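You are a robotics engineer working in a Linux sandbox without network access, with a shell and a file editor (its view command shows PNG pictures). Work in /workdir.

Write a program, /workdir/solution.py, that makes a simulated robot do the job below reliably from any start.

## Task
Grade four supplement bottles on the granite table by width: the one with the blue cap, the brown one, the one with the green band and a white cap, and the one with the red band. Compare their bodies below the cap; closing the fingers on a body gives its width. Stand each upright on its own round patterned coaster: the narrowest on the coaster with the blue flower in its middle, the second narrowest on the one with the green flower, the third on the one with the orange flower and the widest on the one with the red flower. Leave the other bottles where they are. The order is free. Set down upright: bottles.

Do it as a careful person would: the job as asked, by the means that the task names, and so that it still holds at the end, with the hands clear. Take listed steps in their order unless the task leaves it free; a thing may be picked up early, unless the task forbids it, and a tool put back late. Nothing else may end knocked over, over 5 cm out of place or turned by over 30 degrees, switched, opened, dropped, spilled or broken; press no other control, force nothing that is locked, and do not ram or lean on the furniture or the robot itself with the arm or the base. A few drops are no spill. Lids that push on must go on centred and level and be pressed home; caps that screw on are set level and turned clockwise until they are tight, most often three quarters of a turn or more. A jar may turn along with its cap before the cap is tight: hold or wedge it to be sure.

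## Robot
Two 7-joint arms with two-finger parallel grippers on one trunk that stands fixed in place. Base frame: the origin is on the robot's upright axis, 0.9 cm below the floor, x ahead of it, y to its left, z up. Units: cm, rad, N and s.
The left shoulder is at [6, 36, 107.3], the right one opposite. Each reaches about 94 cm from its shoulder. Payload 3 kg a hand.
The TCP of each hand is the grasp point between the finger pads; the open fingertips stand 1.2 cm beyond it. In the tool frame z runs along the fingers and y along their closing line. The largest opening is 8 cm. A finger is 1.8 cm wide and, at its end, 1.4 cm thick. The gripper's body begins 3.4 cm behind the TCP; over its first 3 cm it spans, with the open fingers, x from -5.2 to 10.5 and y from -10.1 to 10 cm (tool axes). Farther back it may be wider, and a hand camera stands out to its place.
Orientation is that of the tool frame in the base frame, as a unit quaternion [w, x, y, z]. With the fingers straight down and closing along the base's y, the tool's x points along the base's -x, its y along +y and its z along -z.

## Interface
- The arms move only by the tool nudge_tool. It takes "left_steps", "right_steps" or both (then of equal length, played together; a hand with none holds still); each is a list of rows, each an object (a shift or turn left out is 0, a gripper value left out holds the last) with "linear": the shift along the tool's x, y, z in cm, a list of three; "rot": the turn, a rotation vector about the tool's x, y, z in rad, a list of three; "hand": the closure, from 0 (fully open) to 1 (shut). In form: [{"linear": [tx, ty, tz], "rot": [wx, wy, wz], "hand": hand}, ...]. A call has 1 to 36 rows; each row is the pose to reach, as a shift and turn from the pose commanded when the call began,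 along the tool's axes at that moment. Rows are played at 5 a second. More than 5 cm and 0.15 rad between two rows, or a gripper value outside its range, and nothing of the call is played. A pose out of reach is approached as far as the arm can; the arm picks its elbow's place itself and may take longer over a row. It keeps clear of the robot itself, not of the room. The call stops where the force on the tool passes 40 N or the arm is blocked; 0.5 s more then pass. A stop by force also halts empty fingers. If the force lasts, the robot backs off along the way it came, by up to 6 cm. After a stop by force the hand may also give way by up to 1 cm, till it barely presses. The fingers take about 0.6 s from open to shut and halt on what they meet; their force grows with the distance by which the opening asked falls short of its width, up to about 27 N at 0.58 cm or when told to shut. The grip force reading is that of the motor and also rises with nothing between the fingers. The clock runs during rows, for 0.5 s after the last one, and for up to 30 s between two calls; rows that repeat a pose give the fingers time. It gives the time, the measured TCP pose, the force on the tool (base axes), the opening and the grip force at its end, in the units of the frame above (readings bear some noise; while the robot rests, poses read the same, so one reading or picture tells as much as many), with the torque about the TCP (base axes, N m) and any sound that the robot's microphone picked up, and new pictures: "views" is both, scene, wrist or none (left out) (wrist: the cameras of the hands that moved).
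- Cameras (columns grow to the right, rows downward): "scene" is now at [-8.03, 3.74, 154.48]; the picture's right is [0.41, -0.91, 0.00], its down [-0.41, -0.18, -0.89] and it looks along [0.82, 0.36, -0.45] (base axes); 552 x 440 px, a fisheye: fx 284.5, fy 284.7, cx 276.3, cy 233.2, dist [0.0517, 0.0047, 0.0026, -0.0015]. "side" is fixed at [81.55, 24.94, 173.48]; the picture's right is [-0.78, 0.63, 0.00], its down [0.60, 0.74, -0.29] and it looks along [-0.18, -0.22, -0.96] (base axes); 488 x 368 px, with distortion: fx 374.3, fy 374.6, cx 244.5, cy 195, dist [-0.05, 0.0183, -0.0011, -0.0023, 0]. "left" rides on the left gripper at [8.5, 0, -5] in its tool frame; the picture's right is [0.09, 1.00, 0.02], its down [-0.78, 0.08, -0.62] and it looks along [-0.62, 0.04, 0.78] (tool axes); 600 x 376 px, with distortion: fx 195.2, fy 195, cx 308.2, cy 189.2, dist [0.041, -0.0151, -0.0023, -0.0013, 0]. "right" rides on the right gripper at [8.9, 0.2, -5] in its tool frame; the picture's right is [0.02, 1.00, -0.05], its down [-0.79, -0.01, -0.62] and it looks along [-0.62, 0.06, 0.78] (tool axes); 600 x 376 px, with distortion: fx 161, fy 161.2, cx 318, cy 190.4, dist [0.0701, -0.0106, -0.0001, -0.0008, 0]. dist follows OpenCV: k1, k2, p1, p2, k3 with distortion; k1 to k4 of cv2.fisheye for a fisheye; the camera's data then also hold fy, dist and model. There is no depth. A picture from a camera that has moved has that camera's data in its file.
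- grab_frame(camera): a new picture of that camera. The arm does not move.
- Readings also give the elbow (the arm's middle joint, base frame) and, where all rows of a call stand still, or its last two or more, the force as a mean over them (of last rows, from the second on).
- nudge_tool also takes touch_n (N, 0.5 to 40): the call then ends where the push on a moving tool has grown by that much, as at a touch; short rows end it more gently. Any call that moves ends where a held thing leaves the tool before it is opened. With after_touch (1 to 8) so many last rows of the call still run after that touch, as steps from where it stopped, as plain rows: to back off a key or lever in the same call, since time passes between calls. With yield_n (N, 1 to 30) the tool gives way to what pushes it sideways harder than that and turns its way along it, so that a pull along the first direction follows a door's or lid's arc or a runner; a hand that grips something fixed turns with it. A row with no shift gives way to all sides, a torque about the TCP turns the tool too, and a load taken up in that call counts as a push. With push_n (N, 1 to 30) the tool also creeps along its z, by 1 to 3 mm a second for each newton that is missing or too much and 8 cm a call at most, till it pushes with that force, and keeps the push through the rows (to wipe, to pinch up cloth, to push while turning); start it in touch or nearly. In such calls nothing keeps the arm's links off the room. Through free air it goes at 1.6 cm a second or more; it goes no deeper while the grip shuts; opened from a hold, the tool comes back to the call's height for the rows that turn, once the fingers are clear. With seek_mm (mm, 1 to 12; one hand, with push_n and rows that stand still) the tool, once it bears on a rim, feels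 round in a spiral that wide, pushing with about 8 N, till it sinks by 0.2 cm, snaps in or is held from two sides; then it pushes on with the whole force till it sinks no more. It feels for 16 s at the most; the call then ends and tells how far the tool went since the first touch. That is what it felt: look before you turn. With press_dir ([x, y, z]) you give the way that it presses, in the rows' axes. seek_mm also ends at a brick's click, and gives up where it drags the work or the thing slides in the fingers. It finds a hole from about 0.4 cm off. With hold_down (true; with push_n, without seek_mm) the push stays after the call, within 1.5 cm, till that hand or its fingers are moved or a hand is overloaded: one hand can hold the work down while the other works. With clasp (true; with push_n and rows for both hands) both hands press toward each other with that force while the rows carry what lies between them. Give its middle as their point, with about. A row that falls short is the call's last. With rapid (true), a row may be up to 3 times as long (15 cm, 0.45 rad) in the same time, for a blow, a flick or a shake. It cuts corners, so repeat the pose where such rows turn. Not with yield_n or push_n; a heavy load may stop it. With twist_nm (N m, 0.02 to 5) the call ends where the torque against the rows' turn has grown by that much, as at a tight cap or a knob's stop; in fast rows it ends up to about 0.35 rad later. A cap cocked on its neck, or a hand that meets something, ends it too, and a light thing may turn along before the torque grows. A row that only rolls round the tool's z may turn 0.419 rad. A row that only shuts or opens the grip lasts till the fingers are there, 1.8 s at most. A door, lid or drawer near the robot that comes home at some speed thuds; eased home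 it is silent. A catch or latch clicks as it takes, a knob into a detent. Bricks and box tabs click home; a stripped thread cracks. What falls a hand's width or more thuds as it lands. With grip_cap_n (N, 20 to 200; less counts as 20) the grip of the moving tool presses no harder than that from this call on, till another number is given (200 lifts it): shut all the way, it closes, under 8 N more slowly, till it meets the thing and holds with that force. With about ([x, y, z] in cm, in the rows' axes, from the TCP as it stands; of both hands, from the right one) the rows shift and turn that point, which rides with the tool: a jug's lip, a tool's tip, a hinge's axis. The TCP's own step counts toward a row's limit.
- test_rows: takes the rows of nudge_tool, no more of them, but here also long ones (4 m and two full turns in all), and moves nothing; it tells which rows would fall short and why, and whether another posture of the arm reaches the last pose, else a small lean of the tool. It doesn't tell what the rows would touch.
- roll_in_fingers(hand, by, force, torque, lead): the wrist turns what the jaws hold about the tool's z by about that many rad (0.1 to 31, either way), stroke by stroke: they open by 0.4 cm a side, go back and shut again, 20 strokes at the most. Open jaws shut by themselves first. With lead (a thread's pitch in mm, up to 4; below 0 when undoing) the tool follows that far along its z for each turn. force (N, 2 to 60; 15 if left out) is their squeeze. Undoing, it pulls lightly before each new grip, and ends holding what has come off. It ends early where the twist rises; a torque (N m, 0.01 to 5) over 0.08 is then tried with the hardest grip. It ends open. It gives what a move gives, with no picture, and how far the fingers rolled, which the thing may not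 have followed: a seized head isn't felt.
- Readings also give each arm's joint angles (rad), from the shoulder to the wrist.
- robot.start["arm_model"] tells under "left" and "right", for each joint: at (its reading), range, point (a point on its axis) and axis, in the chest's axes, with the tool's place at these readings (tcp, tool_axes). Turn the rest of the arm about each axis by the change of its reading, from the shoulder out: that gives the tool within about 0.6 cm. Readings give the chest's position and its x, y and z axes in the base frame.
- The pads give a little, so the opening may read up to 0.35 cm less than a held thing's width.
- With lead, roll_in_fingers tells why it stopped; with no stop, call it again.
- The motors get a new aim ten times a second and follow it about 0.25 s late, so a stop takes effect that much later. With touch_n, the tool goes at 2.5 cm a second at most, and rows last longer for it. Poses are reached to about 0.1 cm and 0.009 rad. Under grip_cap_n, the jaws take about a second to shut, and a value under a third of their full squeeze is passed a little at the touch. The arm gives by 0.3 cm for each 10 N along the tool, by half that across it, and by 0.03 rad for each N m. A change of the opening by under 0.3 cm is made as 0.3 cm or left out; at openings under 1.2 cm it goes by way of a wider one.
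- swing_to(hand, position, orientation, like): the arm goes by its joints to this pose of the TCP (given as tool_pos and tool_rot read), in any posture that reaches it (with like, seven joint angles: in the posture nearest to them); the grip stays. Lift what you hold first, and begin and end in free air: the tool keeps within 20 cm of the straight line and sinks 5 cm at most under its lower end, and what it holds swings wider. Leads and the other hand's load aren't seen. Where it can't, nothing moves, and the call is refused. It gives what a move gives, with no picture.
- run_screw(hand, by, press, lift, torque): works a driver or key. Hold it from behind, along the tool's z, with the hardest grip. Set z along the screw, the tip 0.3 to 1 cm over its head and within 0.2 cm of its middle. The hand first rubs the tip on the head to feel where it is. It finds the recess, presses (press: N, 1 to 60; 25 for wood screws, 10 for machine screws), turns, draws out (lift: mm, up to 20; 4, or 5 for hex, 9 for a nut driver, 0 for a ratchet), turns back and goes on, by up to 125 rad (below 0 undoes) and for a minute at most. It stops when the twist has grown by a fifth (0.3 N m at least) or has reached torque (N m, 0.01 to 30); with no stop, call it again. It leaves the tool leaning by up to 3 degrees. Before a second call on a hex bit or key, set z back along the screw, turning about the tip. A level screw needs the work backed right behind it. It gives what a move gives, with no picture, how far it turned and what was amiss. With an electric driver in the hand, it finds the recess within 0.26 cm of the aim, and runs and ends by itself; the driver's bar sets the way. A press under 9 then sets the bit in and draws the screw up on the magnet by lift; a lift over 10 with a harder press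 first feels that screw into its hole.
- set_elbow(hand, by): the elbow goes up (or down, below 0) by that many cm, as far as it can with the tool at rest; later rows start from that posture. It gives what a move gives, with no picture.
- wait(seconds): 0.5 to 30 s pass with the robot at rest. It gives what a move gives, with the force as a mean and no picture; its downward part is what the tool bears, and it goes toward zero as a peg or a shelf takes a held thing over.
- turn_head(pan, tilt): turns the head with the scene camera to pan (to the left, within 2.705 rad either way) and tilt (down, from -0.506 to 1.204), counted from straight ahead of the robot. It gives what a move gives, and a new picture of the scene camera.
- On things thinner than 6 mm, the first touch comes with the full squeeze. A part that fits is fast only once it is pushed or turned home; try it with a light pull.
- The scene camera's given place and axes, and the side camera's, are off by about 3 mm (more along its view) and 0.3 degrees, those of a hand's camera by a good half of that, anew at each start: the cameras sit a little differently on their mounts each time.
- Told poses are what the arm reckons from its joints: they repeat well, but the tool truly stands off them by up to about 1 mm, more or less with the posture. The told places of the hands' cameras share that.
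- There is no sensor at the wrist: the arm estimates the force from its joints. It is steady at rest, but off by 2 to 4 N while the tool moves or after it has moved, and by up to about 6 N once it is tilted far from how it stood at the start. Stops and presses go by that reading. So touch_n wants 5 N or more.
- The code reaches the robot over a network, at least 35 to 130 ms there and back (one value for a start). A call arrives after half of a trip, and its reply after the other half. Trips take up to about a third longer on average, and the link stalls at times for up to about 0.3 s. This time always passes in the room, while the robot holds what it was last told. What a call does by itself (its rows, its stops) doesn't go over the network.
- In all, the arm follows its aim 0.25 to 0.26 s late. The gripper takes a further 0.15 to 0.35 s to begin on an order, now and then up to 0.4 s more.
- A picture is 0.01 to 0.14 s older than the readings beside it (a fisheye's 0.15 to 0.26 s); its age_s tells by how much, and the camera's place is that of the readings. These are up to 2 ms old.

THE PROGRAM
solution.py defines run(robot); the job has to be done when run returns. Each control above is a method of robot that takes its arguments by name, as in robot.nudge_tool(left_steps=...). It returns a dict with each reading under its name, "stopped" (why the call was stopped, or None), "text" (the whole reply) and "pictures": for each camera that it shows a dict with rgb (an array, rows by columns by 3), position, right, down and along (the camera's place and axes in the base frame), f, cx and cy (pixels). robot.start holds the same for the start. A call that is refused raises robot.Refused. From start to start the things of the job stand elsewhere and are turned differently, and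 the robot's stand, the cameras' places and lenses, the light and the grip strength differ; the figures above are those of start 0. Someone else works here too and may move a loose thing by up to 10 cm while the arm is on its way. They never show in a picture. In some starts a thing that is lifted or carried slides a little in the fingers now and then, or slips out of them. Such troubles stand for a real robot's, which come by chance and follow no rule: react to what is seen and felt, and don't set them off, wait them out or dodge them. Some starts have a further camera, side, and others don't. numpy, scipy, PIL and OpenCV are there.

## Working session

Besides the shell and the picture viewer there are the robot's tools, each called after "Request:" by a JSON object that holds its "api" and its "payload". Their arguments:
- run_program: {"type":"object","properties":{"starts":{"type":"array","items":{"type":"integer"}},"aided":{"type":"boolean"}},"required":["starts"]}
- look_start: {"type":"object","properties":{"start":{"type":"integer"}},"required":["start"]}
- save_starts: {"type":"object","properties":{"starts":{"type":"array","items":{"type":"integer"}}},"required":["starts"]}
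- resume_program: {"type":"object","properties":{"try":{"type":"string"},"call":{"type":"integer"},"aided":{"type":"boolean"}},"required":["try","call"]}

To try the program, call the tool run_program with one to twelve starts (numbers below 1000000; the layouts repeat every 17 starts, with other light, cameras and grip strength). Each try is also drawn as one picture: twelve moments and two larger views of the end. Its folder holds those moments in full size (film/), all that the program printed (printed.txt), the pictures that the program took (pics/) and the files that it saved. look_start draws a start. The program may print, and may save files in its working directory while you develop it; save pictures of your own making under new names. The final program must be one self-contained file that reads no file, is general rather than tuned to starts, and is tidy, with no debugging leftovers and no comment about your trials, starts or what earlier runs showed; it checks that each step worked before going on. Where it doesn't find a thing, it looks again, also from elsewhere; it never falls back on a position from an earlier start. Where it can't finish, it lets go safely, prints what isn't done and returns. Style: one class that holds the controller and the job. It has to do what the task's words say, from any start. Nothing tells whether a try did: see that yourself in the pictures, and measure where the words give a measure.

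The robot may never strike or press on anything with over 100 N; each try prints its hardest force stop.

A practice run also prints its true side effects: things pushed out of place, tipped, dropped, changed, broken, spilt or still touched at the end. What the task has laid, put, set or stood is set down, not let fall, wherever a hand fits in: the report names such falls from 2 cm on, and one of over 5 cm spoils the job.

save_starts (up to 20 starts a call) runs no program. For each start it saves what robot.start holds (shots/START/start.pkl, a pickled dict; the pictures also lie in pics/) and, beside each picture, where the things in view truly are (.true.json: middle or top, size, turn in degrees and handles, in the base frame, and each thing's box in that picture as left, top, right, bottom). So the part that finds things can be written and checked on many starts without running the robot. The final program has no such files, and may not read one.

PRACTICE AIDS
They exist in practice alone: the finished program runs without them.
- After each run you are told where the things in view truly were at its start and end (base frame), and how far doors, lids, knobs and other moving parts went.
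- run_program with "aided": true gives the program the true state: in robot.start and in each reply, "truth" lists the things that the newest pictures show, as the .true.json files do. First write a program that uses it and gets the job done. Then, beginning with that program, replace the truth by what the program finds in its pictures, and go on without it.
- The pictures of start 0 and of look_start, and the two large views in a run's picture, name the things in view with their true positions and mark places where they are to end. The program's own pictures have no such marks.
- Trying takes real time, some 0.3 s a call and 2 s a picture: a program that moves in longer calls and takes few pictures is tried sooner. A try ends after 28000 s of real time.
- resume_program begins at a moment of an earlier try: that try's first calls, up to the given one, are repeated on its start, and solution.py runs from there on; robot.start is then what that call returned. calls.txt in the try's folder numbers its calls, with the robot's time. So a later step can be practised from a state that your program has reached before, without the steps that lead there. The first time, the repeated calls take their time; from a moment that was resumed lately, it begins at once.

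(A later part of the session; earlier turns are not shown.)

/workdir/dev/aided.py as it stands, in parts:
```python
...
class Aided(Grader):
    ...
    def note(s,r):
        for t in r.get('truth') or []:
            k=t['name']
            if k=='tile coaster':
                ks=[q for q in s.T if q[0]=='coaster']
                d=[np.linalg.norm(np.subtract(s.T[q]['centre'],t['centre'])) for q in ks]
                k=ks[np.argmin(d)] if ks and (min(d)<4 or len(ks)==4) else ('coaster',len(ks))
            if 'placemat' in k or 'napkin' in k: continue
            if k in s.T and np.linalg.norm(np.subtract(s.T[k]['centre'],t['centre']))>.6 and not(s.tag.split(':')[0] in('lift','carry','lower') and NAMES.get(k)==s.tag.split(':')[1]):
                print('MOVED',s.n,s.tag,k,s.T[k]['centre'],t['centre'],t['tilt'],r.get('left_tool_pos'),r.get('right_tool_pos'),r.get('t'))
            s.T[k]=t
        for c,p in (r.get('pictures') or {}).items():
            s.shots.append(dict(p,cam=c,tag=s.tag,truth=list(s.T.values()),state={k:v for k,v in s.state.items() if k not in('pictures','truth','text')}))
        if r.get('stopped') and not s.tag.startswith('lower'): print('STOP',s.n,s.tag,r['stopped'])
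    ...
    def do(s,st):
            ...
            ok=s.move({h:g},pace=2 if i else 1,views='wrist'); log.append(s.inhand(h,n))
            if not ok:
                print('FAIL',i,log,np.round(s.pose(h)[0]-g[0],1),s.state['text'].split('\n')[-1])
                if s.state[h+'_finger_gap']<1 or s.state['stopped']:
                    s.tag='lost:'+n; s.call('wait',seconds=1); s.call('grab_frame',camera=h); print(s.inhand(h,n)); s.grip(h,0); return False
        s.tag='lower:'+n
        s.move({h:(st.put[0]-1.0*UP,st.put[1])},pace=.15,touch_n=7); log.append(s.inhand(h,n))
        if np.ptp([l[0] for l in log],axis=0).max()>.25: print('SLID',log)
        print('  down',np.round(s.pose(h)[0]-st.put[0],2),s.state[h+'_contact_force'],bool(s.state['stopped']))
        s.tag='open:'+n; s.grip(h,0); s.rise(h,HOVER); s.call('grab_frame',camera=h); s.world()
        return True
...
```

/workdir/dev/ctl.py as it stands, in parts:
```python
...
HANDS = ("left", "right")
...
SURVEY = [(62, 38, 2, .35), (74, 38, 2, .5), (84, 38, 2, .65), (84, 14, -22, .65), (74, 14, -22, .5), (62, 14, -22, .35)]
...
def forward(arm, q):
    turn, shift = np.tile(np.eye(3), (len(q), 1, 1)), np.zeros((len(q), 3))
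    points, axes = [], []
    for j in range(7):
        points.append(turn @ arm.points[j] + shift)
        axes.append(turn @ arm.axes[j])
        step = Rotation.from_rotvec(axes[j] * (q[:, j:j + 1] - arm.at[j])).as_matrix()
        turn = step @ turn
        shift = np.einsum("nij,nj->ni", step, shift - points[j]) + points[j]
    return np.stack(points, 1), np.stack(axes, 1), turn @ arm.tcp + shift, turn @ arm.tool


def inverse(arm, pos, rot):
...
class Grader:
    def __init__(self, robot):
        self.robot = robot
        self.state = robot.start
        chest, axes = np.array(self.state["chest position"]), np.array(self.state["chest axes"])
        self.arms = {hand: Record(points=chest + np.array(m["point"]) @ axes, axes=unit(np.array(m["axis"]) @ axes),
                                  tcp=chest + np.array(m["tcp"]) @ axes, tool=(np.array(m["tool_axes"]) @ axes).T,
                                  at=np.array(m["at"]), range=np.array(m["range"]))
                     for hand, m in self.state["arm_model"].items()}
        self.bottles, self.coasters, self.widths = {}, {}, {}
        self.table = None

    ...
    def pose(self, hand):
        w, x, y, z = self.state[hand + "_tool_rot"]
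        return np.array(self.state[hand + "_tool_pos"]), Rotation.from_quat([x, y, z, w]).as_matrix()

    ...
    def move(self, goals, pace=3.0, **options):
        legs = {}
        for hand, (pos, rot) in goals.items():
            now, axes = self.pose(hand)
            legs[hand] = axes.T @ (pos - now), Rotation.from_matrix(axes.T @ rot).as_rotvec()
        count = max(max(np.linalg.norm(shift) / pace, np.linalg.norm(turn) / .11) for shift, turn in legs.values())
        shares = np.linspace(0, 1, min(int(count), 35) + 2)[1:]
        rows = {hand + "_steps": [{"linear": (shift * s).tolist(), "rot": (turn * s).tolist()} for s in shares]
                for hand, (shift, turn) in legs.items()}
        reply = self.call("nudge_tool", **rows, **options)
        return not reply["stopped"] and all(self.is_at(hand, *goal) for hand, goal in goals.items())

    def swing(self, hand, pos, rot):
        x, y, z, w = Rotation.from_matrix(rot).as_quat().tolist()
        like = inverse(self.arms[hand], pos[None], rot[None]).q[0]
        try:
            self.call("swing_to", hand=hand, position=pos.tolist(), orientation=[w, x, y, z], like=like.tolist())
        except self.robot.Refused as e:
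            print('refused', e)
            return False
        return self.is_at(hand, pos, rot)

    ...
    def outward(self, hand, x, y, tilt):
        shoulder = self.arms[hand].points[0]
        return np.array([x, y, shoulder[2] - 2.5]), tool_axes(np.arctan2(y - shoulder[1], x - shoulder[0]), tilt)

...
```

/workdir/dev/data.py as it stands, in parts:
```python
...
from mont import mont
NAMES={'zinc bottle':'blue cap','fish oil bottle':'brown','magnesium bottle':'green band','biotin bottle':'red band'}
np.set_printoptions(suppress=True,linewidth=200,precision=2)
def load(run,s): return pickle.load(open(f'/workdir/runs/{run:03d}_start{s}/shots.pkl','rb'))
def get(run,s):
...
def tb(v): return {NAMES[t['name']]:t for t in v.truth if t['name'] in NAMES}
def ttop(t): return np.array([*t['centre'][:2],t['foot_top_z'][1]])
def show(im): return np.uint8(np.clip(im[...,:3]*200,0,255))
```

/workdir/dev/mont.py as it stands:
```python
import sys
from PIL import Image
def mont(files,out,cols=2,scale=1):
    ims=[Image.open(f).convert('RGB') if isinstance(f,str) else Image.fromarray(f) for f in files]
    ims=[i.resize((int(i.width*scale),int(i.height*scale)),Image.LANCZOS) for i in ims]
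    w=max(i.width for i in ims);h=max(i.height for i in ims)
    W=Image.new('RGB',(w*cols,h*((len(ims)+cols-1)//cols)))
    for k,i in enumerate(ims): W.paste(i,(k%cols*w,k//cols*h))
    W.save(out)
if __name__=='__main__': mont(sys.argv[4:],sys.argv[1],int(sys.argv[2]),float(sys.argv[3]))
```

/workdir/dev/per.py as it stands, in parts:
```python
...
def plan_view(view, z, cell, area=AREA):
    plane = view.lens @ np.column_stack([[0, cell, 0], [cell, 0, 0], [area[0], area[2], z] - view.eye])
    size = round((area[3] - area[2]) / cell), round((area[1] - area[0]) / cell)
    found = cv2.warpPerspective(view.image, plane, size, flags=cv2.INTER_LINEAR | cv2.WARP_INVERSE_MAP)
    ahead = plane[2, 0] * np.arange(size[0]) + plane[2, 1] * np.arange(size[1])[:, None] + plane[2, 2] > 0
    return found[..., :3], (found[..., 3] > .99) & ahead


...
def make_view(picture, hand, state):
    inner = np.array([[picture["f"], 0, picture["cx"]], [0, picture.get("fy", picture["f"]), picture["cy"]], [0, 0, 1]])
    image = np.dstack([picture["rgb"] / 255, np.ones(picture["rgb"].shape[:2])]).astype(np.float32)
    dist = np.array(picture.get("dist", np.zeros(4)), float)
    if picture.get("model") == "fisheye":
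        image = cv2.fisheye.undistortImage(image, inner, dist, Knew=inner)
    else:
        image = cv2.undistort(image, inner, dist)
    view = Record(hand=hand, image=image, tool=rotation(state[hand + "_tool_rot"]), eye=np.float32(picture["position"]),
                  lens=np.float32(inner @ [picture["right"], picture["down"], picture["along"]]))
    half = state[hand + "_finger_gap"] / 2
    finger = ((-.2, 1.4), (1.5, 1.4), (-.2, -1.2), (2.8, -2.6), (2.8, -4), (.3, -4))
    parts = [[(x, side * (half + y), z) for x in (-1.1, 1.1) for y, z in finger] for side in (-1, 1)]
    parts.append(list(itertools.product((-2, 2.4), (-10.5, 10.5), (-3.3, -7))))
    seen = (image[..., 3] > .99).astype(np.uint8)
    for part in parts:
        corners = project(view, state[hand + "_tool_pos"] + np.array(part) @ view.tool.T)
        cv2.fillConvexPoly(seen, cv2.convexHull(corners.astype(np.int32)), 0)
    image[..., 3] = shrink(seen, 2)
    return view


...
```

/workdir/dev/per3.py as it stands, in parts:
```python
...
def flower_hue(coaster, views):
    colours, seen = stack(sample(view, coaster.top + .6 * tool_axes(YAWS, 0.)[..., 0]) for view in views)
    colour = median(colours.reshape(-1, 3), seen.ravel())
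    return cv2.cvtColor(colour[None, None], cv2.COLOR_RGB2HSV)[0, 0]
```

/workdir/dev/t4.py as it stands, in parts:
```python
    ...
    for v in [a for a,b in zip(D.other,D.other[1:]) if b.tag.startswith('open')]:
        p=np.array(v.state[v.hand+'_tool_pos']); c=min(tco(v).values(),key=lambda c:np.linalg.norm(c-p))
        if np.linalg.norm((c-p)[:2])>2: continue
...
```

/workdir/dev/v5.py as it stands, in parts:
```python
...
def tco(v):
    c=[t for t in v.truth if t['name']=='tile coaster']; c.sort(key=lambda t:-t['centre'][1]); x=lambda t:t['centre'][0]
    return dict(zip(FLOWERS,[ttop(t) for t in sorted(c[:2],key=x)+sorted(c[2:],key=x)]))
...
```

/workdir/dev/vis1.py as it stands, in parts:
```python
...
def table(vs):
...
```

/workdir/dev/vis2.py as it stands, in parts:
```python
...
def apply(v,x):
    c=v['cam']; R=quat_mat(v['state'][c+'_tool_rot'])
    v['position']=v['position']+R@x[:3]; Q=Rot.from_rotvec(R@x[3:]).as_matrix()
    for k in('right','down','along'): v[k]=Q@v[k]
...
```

View /workdir/m0.png

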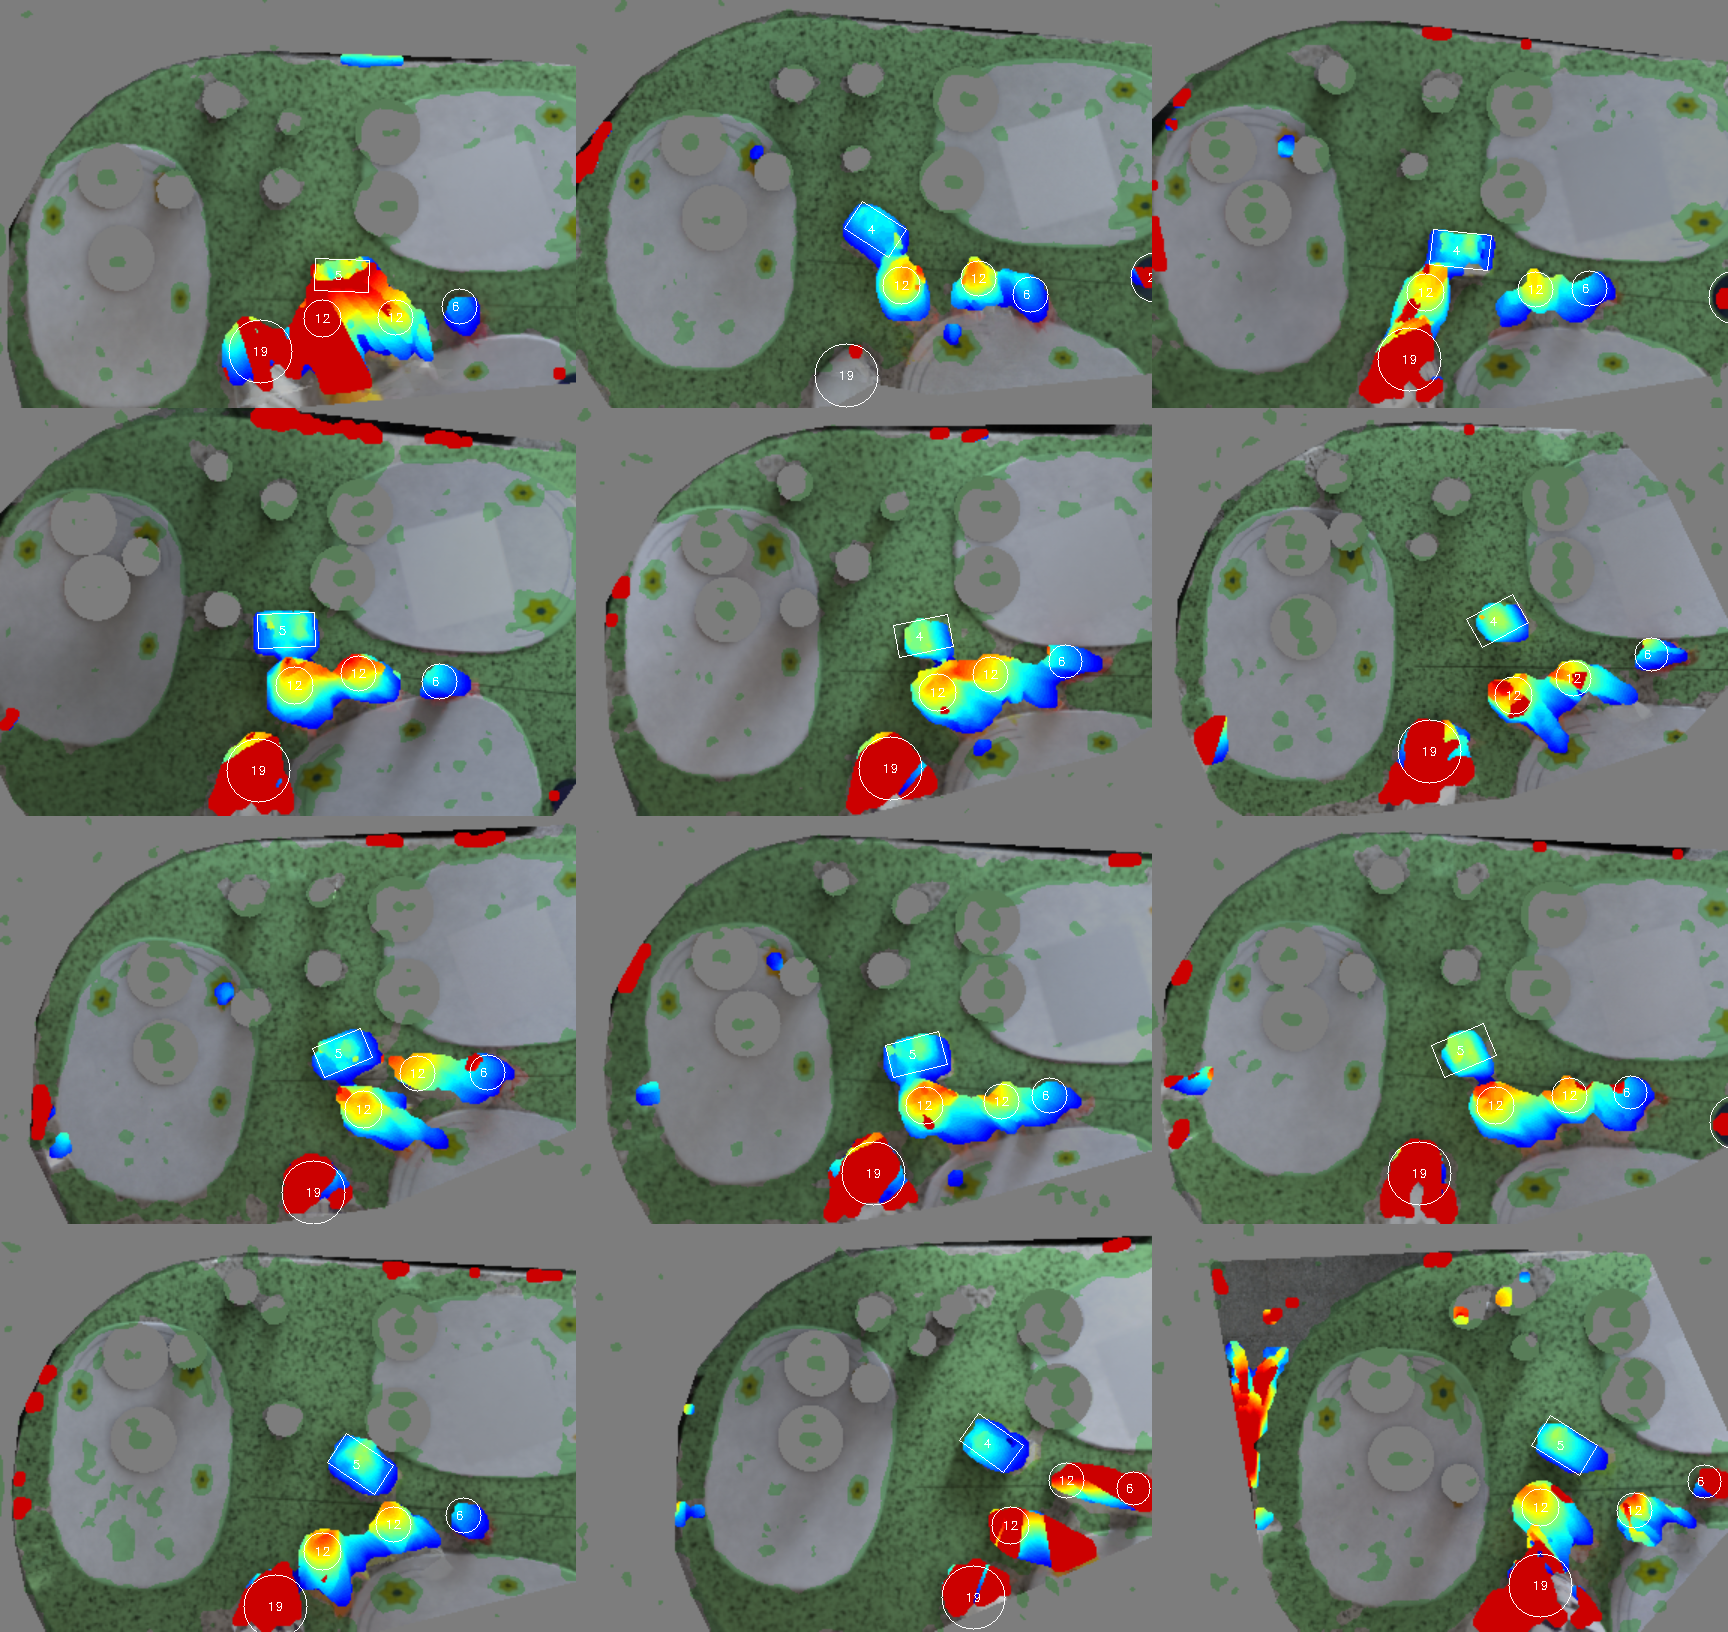

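```bash
cd /workdir; grep -h -A0 "MOVED\|SLID\|FAIL" runs/00[456]*/printed.txt | cut -c1-330; grep -c MOVED runs/00[456]*/printed.txt; python - <<'E'
import pickle
s=pickle.load(open('shots/0/start.pkl','rb')); print(s['arm_model']['left']['range'],s['arm_model']['right']['range'])
E
cat dev/plantest.py
```

```text
MOVED 34 hover:green band magnesium bottle [75.5, 8.1, 81.3] [81.0, 7.0, 81.3] 0 [75.51, 8.12, 91.64] [58.03, -54.89, 104.82] 62.6
--
SLID [([0.0, 0.0, 0.9], 0, 2.96), ([0.1, -0.0, 0.8], 0, 3.07), ([0.1, -0.0, 0.8], 0, 2.96), ([0.0, 0.0, 1.1], 0, 2.96), ([0.1, -0.1, 1.1], 0, 2.96), ([-0.0, -0.0, 1.1], 0, 2.96)]
--
MOVED 90 carry:brown ('coaster', 1) [78.4, 30.4, 77.4] [81.1, 36.2, 77.4] 0 [78.37, 30.41, 86.05] [58.0, -55.01, 104.76] 169.7
SLID [([0.0, 0.0, 1.6], 0, 4.33), ([0.1, 0.1, 3.6], 0, 3.63), ([0.0, 0.2, 3.6], 1, 3.55), ([0.1, 0.2, 3.6], 1, 3.55), ([0.1, 0.2, 3.6], 1, 3.55), ([0.1, 0.2, 3.6], 1, 3.55)]
--
MOVED 92 open:brown fish oil bottle [78.4, 30.6, 82.4] [78.2, 29.7, 82.0] 12 [78.31, 30.42, 86.01] [58.02, -55.0, 104.75] 172.8
--
MOVED 103 carry:brown ('coaster', 1) [81.2, 36.4, 77.4] [81.9, 37.7, 77.4] 0 [81.08, 36.05, 86.05] [58.0, -55.03, 104.75] 189.8
SLID [([-0.1, 0.2, 2.0], 12, 4.37), ([-0.1, 0.2, 2.0], 12, 4.37), ([-0.0, 0.2, 2.0], 12, 4.37), ([0.4, 0.3, 3.5], 3, 3.63), ([0.4, 0.3, 3.5], 3, 3.63), ([0.3, 0.2, 3.5], 3, 3.63)]
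--
MOVED 36 survey magnesium bottle [64.3, 11.9, 81.3] [57.2, 14.5, 81.2] 0 [58.05, 54.98, 104.79] [64.87, 11.56, 102.5] 62.6
--
MOVED 29 down:green band magnesium bottle [75.6, 13.5, 81.5] [84.4, 7.1, 81.5] 0 [75.64, 13.48, 83.01] [58.07, -55.01, 104.76] 47.1
--
MOVED 22 hover:green band magnesium bottle [75.0, 13.0, 80.2] [81.3, 12.3, 80.6] 19 [74.94, 13.0, 90.59] [58.05, -55.0, 104.8] 28.5
MOVED 23 survey magnesium bottle [81.3, 12.3, 80.6] [84.3, 4.8, 77.9] 90 [74.91, 12.96, 101.41] [58.04, -55.0, 104.81] 30.6
--
SLID [([-0.0, 0.1, 1.4], 1, 4.55), ([0.0, -0.0, 2.2], 0, 4.48), ([-0.0, 0.1, 2.1], 0, 4.48), ([0.0, -0.0, 2.2], 0, 4.48), ([-0.0, 0.0, 2.1], 0, 4.48), ([-0.1, -0.0, 2.2], 0, 4.48)]
--
SLID [([0.1, -0.0, 1.5], 0, 4.48), ([-0.0, -0.0, 1.6], 0, 4.48), ([0.0, -0.0, 1.6], 0, 4.48), ([0.0, -0.1, 1.6], 0, 4.48), ([-0.0, -0.1, 2.2], 0, 4.46), ([0.0, -0.0, 2.2], 0, 4.46)]
runs/004_start1/printed.txt:0
runs/005_start1/printed.txt:0
runs/006_start10/printed.txt:0
runs/006_start11/printed.txt:4
runs/006_start12/printed.txt:1
runs/006_start13/printed.txt:0
runs/006_start14/printed.txt:1
runs/006_start15/printed.txt:2
runs/006_start16/printed.txt:0
runs/006_start19/printed.txt:0
runs/006_start21/printed.txt:0
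runs/006_start9/printed.txt:0
[[-2.86234, 2.86234], [-1.72788, 1.72788], [-2.86234, 2.86234], [0.10472, 3.03687], [-2.86234, 2.86234], [-0.57596, 3.12414], [-3.64774, 2.07694]] [[-2.86234, 2.86234], [-1.72788, 1.72788], [-2.86234, 2.86234], [0.10472, 3.03687], [-2.86234, 2.86234], [-0.57596, 3.12414], [-3.64774, 2.07694]]
from aided import *
from vis1 import load,truth as tr3
import sys; sys.path.insert(0,'..'); import os; os.chdir('..'); from tr import truth
for s in range(17):
    st=pickle.load(open(f'shots/{s}/start.pkl','rb')); st['truth']=tr3(load(3,s)) if s<9 else truth(s)
    a=Aided(Record(start=st)); a.world(); a.clut(); t0=time.time(); o=[]
    for _ in range(12):
        goals={}
        if len(a.widths)==4:
            goals={n:a.coasters[f] for n,f in zip(sorted(a.widths,key=a.widths.get),FLOWERS) if np.linalg.norm((a.bottles[n].top-a.coasters[f])[:2])>1.2}
            if not goals: break
        p=a.next_step(goals)
        if p is None: o.append('NONE'); break
        a.widths[p.name]=a.bottles[p.name].radius
        t='%s %s t%.2g c%.1f'%(p.name[:3],p.hand[0],p.tilt,p.cost)
        if p.to:
            a.pose=lambda h:p.take
            turn=Rotation.from_matrix(p.put[1]@p.take[1].T).as_rotvec()[2]; want=p.roll*a.arms[p.hand].axes[6][2]
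            turn+=2*np.pi*np.round((want-turn)/2/np.pi)
            r=a.route(p.hand,a.bottles[p.name],p.put[0],turn)
            t+=(' >' if p.final else ' >STAGE')+(' h%g r%.1f'%(r.height,r.room) if r.cost<1e9 else 'NOROUTE'); a.bottles[p.name]=p.to
        o.append(t)
    print(s,' | '.join(o),round(time.time()-t0))
```

```bash
cd /workdir/dev; cat > sv.py <<'E'
from data import *
import sys
def poses(G,S):
    for x,l,r,t,roll in S:
        for h,y in zip(HANDS,(l,r)):
            p,R=G.outward(h,x,y,t); yield h,p,R@Rotation.from_rotvec([0,0,roll]).as_matrix()
OLD=[s+(0,) for s in SURVEY]
NEW=[(60,16,-20,-.15,3.1),(60,42,5,-.15,3.1),(68,42,5,.15,1.5),(68,42,5,.42,0),(85,42,5,.65,0),(85,17,-21,.65,0),(74,17,-21,.5,0),(62,27,-9,.35,0)]
ims=[]
for s in (0,5,9):
  st=pickle.load(open(f'../shots/{s}/start.pkl','rb')); G=Grader(Record(start=st)); print([round(st['pictures'][h]['f']) for h in HANDS])
  for S in (OLD,NEW):
    cnt=0;c0=0
    for h,p,R in poses(G,S):
        ik=inverse(G.arms[h],p[None],R[None])
        if s==0 and S is NEW: print(h,p,ik.ok,ik.q)
        v=make_view(st['pictures'][h],h,st); p0,R0=G.pose(h); T=R@R0.T
        v.eye=np.float32(p+T@(v.eye-p0)); v.lens=np.float32(v.lens@T.T)
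        a=plan_view(v,76,.25)[1]; cnt=cnt+1*(plan_view(v,86,.25)[1]&a); c0=c0+1*a
    for c in(cnt,c0):
        im=cv2.applyColorMap(np.uint8(c*16).clip(0,255),cv2.COLORMAP_JET)[...,::-1].copy(); cv2.rectangle(im,((-15+38)*4,(56-50)*4),((42+38)*4,(94-50)*4),(255,255,255))
        for i in range(24,272,40):
            for j in range(20,384,40): cv2.putText(im,str(c[i,j]),(j-6,i+4),0,.4,(0,0,0))
        ims.append(im)
mont(ims,'../m0.png',4)
E
python sv.py
```

```text
[195, 161]
left [ 60.    16.   104.81] [ True] [[0.35 0.19 0.   1.86 0.   1.25 0.04]]
right [ 60.   -20.   104.81] [ True] [[ 0.29  0.15  0.    1.91  0.    1.23 -0.04]]
left [ 60.    42.   104.81] [ True] [[-0.11  0.09  0.    1.99  0.    1.21  0.04]]
right [ 60.     5.   104.81] [ True] [[ 0.65  0.53  0.    1.35 -0.    1.41 -0.04]]
left [ 68.    42.   104.81] [ True] [[-0.1   0.17  0.    1.95  0.    0.87  1.64]]
right [ 68.     5.   104.81] [ True] [[ 0.58  0.56  0.    1.38  0.    1.06 -1.64]]
left [ 68.    42.   104.81] [ True] [[-0.1   0.08  0.    2.17  0.    0.46 -3.14]]
right [ 68.     5.   104.81] [ True] [[ 0.58  0.43  0.    1.68  0.    0.61 -3.14]]
left [ 85.    42.   104.81] [ True] [[-0.08  0.53  0.    1.63  0.    0.33 -3.14]]
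right [ 85.     5.   104.81] [ True] [[ 0.48  0.93  0.    0.94  0.    0.62 -3.14]]
left [ 85.    17.   104.81] [ True] [[ 0.24  0.6   0.    1.52  0.    0.38 -3.14]]
right [ 85.   -21.   104.81] [ True] [[ 0.19  0.57  0.    1.57  0.    0.36 -3.14]]
left [ 74.    17.   104.81] [ True] [[ 0.27  0.3   0.    1.91  0.    0.43 -3.14]]
right [ 74.   -21.   104.81] [ True] [[ 0.22  0.27  0.    1.95  0.    0.42 -3.14]]
left [ 62.    27.   104.81] [ True] [[ 0.16 -0.06  0.    2.32  0.    0.53 -3.14]]
right [ 62.    -9.   104.81] [ True] [[ 0.45  0.1   0.    2.13  0.    0.57 -3.14]]
[230, 176]
[192, 176]
```

View /workdir/m0.png

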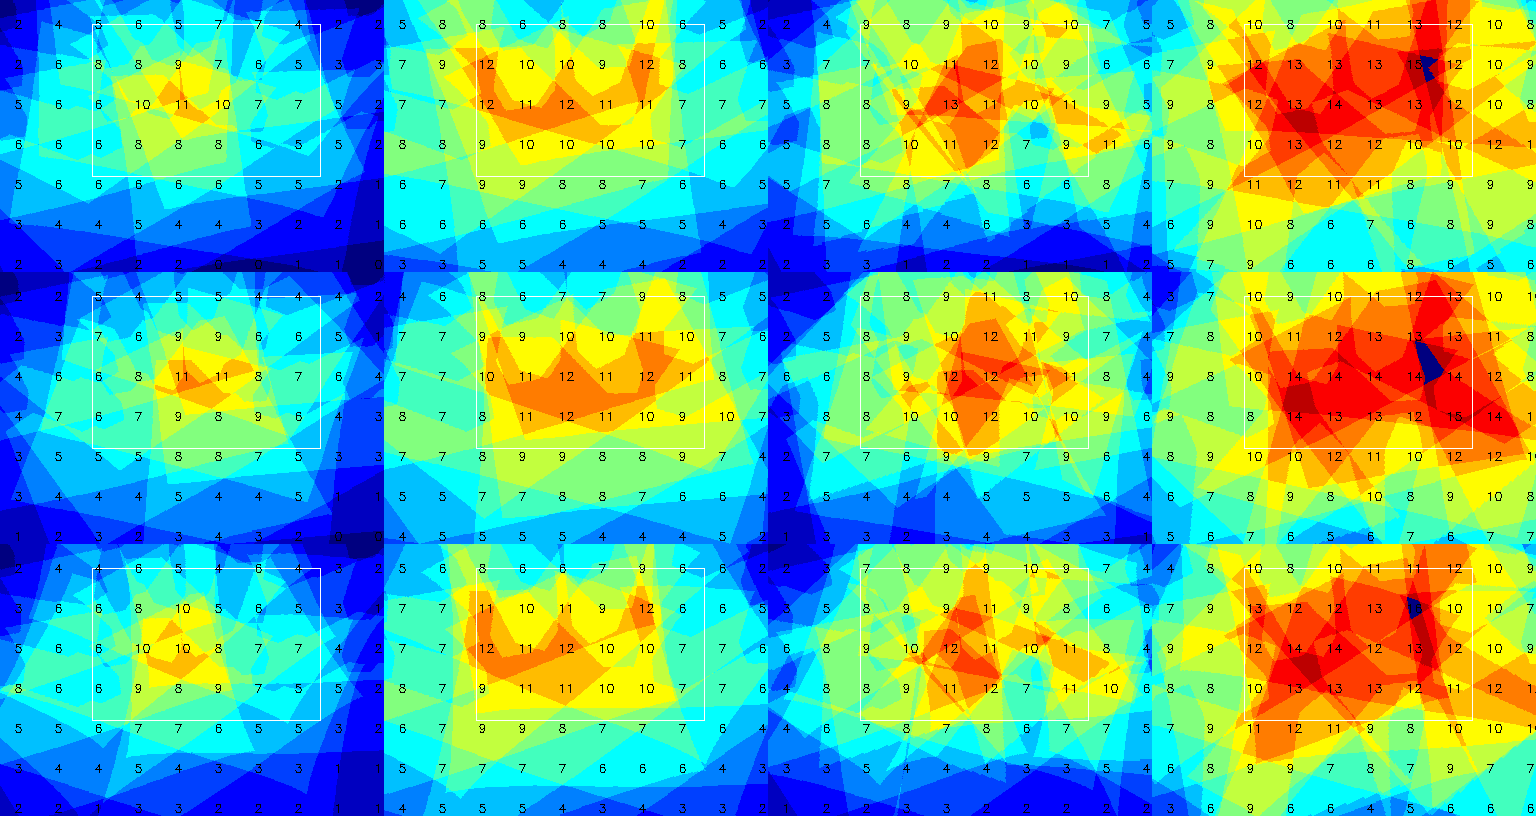

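```bash
cd /workdir/dev; cat > main.py <<'E'
"""Grade four supplement bottles by width and stand each on the coaster of its rank.

The hand cameras look the table over from several sides, the fingers gauge each body, and the bottles are carried
low over the table to their coasters. Whenever a check fails, the table is looked over again and the plan is remade.

Units are cm, rad and N, in the base frame. A pose is a position and a rotation matrix. A bottle is a record of
name, top (the middle of its cap's face), axis, height, radius, cap (the cap's radius) and cap_depth; with one more
leading dimension on its fields it stands for a batch of guesses.
"""
import heapq
import itertools
from types import SimpleNamespace as Record

import cv2
import numpy as np
from scipy import ndimage
from scipy.optimize import linear_sum_assignment
from scipy.spatial.transform import Rotation

HANDS = ("left", "right")
UP = np.array([0.0, 0.0, 1.0])

# Each bottle's colours: of its cap, and of the part just below the cap.
WHITE = (1, 1, 1)
LOOKS = {"blue-cap": ((.24, .26, .43), WHITE), "brown": (WHITE, (.42, .27, .22)),
         "green-band": (WHITE, (.23, .36, .29)), "red-band": (WHITE, (.72, .29, .32))}
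SHOULDER_DEPTH, BEVEL = 3.7, .15

# The hue of each coaster's flower, from the narrowest bottle's to the widest's, and the wreath around the flower.
FLOWERS = {"blue": 235, "green": 100, "orange": 27, "red": 5}
WREATH_RADIUS, WREATH_LEAVES = 3.4, 20

# The mapped ground before the robot: x from, x to, y from, y to.
AREA, CELL = (46, 120, -42, 62), .25
GRID = np.stack(np.meshgrid(np.arange(*AREA[:2], CELL), np.arange(*AREA[2:], CELL), indexing="ij"), -1)

# Where the hands stand to look: x, left y, right y, tilt and roll; and the shifts of further looks.
SURVEY = [(60, 42, -22, -.15, 3.1), (60, 27, -9, -.15, 3.1), (70, 36, -14, .15, 1.5), (68, 42, 5, .42, 0),
          (85, 42, 5, .65, 0), (85, 17, -21, .65, 0), (74, 17, -21, .5, 0), (62, 27, -9, .35, 0)]
SURVEY_SHIFTS = [(0, 0), (-3, 7), (3, -7)]

# The open hand as boxes in tool axes: fingers, knuckles, body, block, camera, its bracket, flange.
HAND_BOXES = [((-1, 4, -1), (1, 5.5, 1.2)), ((-1, -5.5, -1), (1, -4, 1.2)),
              ((-1.1, 4.5, -3.4), (1.1, 6.7, -2.2)), ((-1.1, -6.7, -3.4), (1.1, -4.5, -2.2)),
              ((-2.1, -10.3, -10.3), (2.1, 10.3, -3.4)), ((-5.3, -1.8, -9.5), (-2.5, 1.8, -5)),
              ((6.8, -2.4, -8.7), (11.3, 2.4, -3.9)), ((3.5, -1, -7), (5.5, 1, -6.2)),
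              ((-4.6, -4.6, -12), (4.6, 4.6, -10.3))]
LINK_RADIUS = 6.3
GRASP_DEPTH = 3.1  # how far behind the TCP a cap may reach
YAWS = np.radians(np.arange(0, 360, 10))
TILTS = np.array([0, .2, -.2, .4, -.4, .6, -.6, .75, .9, 1.1, 1.25])  # of the fingers against a bottle's axis
TRAVEL_HEIGHT = 26  # of the TCP over the table
CARRY_HEIGHTS = (3.7, 5.5, 8, 11, 14, 17, 22)  # of a bottle's foot over the table
GAUGE_FORCE, TOUCH_FORCE = 20, 7


# ---------------------------------------------------------------- geometry

def changed(record, **fields):
    return Record(**{**vars(record), **fields})


def unit(vectors):
    return vectors / np.linalg.norm(vectors, axis=-1, keepdims=True)


def heading(yaw):
    return np.stack([np.cos(yaw), np.sin(yaw), 0 * yaw], -1)


def tool_pose(state, hand):
    w, x, y, z = state[hand + "_tool_rot"]
    return np.array(state[hand + "_tool_pos"]), Rotation.from_quat([x, y, z, w]).as_matrix()


def tool_axes(yaw, tilt):
    """The tool pointing down, its camera on the side of yaw, and its fingers tilted toward that side."""
    cos, sin = np.cos(tilt)[..., None], np.sin(tilt)[..., None]
    x, z = heading(yaw) * cos + UP * sin, heading(yaw) * sin - UP * cos
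    return np.stack([x, np.cross(z, x), z], -1)


def box_points(low, high):
    lines = [np.linspace(a, b, int(np.ceil((b - a) / step)) + 1) for a, b, step in zip(low, high, (2.3, 1.7, 3.5))]
    return np.array(list(itertools.product(*lines)))


def lean(bottle):
    return Rotation.align_vectors([bottle.axis], [UP])[0]


def bottle_points(bottle):
    ring = bottle.top + bottle.radius * lean(bottle).apply(heading(YAWS[::3]))
    return np.concatenate([ring - depth * bottle.axis for depth in np.linspace(0, bottle.height, 5)])


def bottle_distance(bottle, points):
    offset = points - np.float32(bottle.top)
    depth = -offset @ np.float32(bottle.axis)
    out = np.sqrt(np.maximum((offset ** 2).sum(-1) - depth ** 2, 0))
    return np.minimum(*[np.hypot(np.maximum(out - radius, 0), np.maximum(begin - depth, depth - bottle.height).clip(0))
                        for radius, begin in ((bottle.cap, 0), (bottle.radius, 2.5))])


def forward(arm, q):
    """Joint points, joint axes, TCP and tool axes for a batch of joint angles."""
    turn, shift = np.tile(np.eye(3), (len(q), 1, 1)), np.zeros((len(q), 3))
    points, axes = [], []
    for j in range(7):
        points.append(turn @ arm.points[j] + shift)
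        axes.append(turn @ arm.axes[j])
        step = Rotation.from_rotvec(axes[j] * (q[:, j:j + 1] - arm.at[j])).as_matrix()
        turn = step @ turn
        shift = np.einsum("nij,nj->ni", step, shift - points[j]) + points[j]
    return np.stack(points, 1), np.stack(axes, 1), turn @ arm.tcp + shift, turn @ arm.tool


def inverse(arm, pos, rot):
    """Elbow-up joint angles for a batch of poses, whether they are well within reach, and points along the links."""
    free = [0, 1, 3, 4, 5]
    low = np.maximum(arm.range[:, 0] + .1, [-2, -.3, 0, .62, -1.8, .12, -np.inf])
    high = np.minimum(arm.range[:, 1] - .1, [2, np.inf, 0, np.inf, 1.8, np.inf, np.inf])
    q = np.tile([0, .6, 0, 1.6, 0, .8, 0], (len(pos), 1))
    out = pos - arm.points[0]
    q[:, 0] = np.arctan2(out[:, 1], out[:, 0]) * arm.axes[0][2]
    for _ in range(16):
        points, axes, tcp, tool = forward(arm, q)
        error = np.concatenate([pos - tcp, 20 * (rot[..., 2] - tool[..., 2])], 1)
        rates = np.dstack([np.cross(axes, tcp[:, None] - points), 20 * np.cross(axes, tool[:, None, :, 2])])[:, free]
        step = np.linalg.solve(rates @ rates.transpose(0, 2, 1) + .3 * np.eye(5), rates @ error[..., None])[..., 0]
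        q[:, free] += step / np.maximum(1, abs(step).max(1, keepdims=True) / .4)
        q = np.clip(q, low, high)
    roll = np.arctan2((np.cross(tool[..., 0], rot[..., 0]) * axes[:, 6]).sum(1), (tool[..., 0] * rot[..., 0]).sum(1))
    middle, half = arm.range[6].mean(), np.ptp(arm.range[6]) / 2
    q[:, 6] = (roll - middle + np.pi) % (2 * np.pi) + middle - np.pi
    wrist, across, back = points[:, 5], axes[:, 5], unit(points[:, 3] - points[:, 5])
    links = [tcp - 20.7 * tool[..., 2], tcp - 15.7 * tool[..., 2], wrist, wrist + 7 * across, wrist - 7 * across,
             wrist + 10 * back, wrist + 20 * back]
    ok = (np.linalg.norm(error, axis=1) < .05) & (abs(q[:, 6] - middle) < half - .3)
    return Record(q=q, ok=ok, links=np.stack(links, 1))


# ---------------------------------------------------------------- pictures

def blur(image, sigma):
    return cv2.GaussianBlur(image, (0, 0), sigma)


def grey(colours):
    return colours @ np.float32([1 / 3] * 3)


def shrink(mask, by):
    return cv2.erode(np.uint8(mask), np.ones((2 * by + 1,) * 2), borderValue=0) > 0


def depth_inside(mask):
    return ndimage.distance_transform_edt(mask) * CELL


def stack(pairs):
    return [np.array(part) for part in zip(*pairs)]


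def median(colours, seen):
    """The median over the first axis of those colours that were seen."""
    ranked = np.sort(np.where(seen[..., None], colours, np.inf), 0)
    count = np.maximum(seen.sum(0), 1)[None, ..., None]
    middle = sum(np.take_along_axis(ranked, rank // 2, 0)[0] for rank in (count - 1, count)) / 2
    return np.nan_to_num(middle, posinf=0)


def peaks(score, apart, count):
    score = score.copy()
    for _ in range(count):
        i, j = np.unravel_index(score.argmax(), score.shape)
        cv2.circle(score, (int(j), int(i)), int(apart), -1, cv2.FILLED)
        yield i, j


def project(view, points):
    pixels = (np.float32(points) - view.eye) @ view.lens.T
    return pixels[..., :2] / np.maximum(pixels[..., 2:], .3)


def lookup(image, pixels):
    count = pixels.size // 2
    found = cv2.remap(image, np.resize(pixels, (count // 1024 + 1, 1024, 2)), None, cv2.INTER_LINEAR)
    return found.reshape(-1, image.shape[2])[:count].reshape(*pixels.shape[:-1], -1)


def sample(view, points):
    """The colours at these points, and which of them the view shows."""
    found = lookup(view.image, project(view, points))
    return found[..., :3], found[..., 3] > .99


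def plan_view(view, z, cell=CELL, area=AREA):
    """The picture cast onto the level plane at z (rows along x, columns along y), and which cells it shows."""
    plane = view.lens @ np.column_stack([[0, cell, 0], [cell, 0, 0], [area[0], area[2], z] - view.eye])
    size = round((area[3] - area[2]) / cell), round((area[1] - area[0]) / cell)
    found = cv2.warpPerspective(view.image, plane, size, flags=cv2.INTER_LINEAR | cv2.WARP_INVERSE_MAP)
    ahead = plane[2, 0] * np.arange(size[0]) + plane[2, 1] * np.arange(size[1])[:, None] + plane[2, 2] > 0
    return found[..., :3], (found[..., 3] > .99) & ahead


def make_view(picture, hand, state):
    """A hand camera's picture, undistorted; a fourth channel is 0 where the hand is in the way."""
    inner = np.array([[picture["f"], 0, picture["cx"]], [0, picture.get("fy", picture["f"]), picture["cy"]], [0, 0, 1]])
    image = np.float32(np.dstack([picture["rgb"] / 255, np.ones(picture["rgb"].shape[:2])]))
    dist = np.array(picture.get("dist", np.zeros(4)), float)
    if picture.get("model") == "fisheye":
        image = cv2.fisheye.undistortImage(image, inner, dist, Knew=inner)
    else:
        image = cv2.undistort(image, inner, dist)
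    pos, rot = tool_pose(state, hand)
    view = Record(hand=hand, image=image, tool=rot, eye=np.float32(picture["position"]),
                  lens=np.float32(inner @ [picture["right"], picture["down"], picture["along"]]))
    half = state[hand + "_finger_gap"] / 2
    finger = ((-.2, 1.4), (1.5, 1.4), (-.2, -1.2), (2.8, -2.6), (2.8, -4), (.3, -4))
    parts = [[(x, side * (half + y), z) for x in (-1.1, 1.1) for y, z in finger] for side in (-1, 1)]
    parts.append(list(itertools.product((-2, 2.4), (-10.5, 10.5), (-3.3, -7))))
    seen = np.uint8(image[..., 3] > .99)
    for part in parts:
        cv2.fillConvexPoly(seen, cv2.convexHull(np.int32(project(view, pos + part @ rot.T))), 0)
    image[..., 3] = shrink(seen, 2)
    return view


def remount(view, error):
    """The view with its camera shifted and turned on the hand."""
    return changed(view, eye=np.float32(view.eye + view.tool @ error[:3]),
                   lens=np.float32(view.lens @ Rotation.from_rotvec(-view.tool @ error[3:]).as_matrix()))


def develop(view, cast):
    """The view at a standard brightness, rid of its colour cast, and with its edges' strength and (doubled) angle."""
    colours, seen = np.minimum(view.image[..., :3] / cast, 1 / cast.max()), view.image[..., 3]
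    colours /= np.percentile(grey(colours)[seen > 0], 80)
    light = blur(np.sqrt(colours + .05), .7)
    slope = cv2.Sobel(light, -1, 1, 0) + 1j * cv2.Sobel(light, -1, 0, 1)
    size = np.sqrt(grey(abs(slope) ** 2)) + 1e-6
    edges = -grey(slope ** 2) / size / (size + .6) * seen
    return changed(view, image=np.dstack([colours, seen]), edges=np.float32(np.dstack([edges.real, edges.imag, seen])))


# ---------------------------------------------------------------- the table

def speckle(view, z, cell=CELL, area=AREA):
    """The fine pattern of a plan view, at even contrast."""
    colours, seen = plan_view(view, z, cell, area)
    light, seen = np.log(grey(colours) + .15), shrink(seen, 4)
    detail = blur(light, 1) - blur(light, 4)
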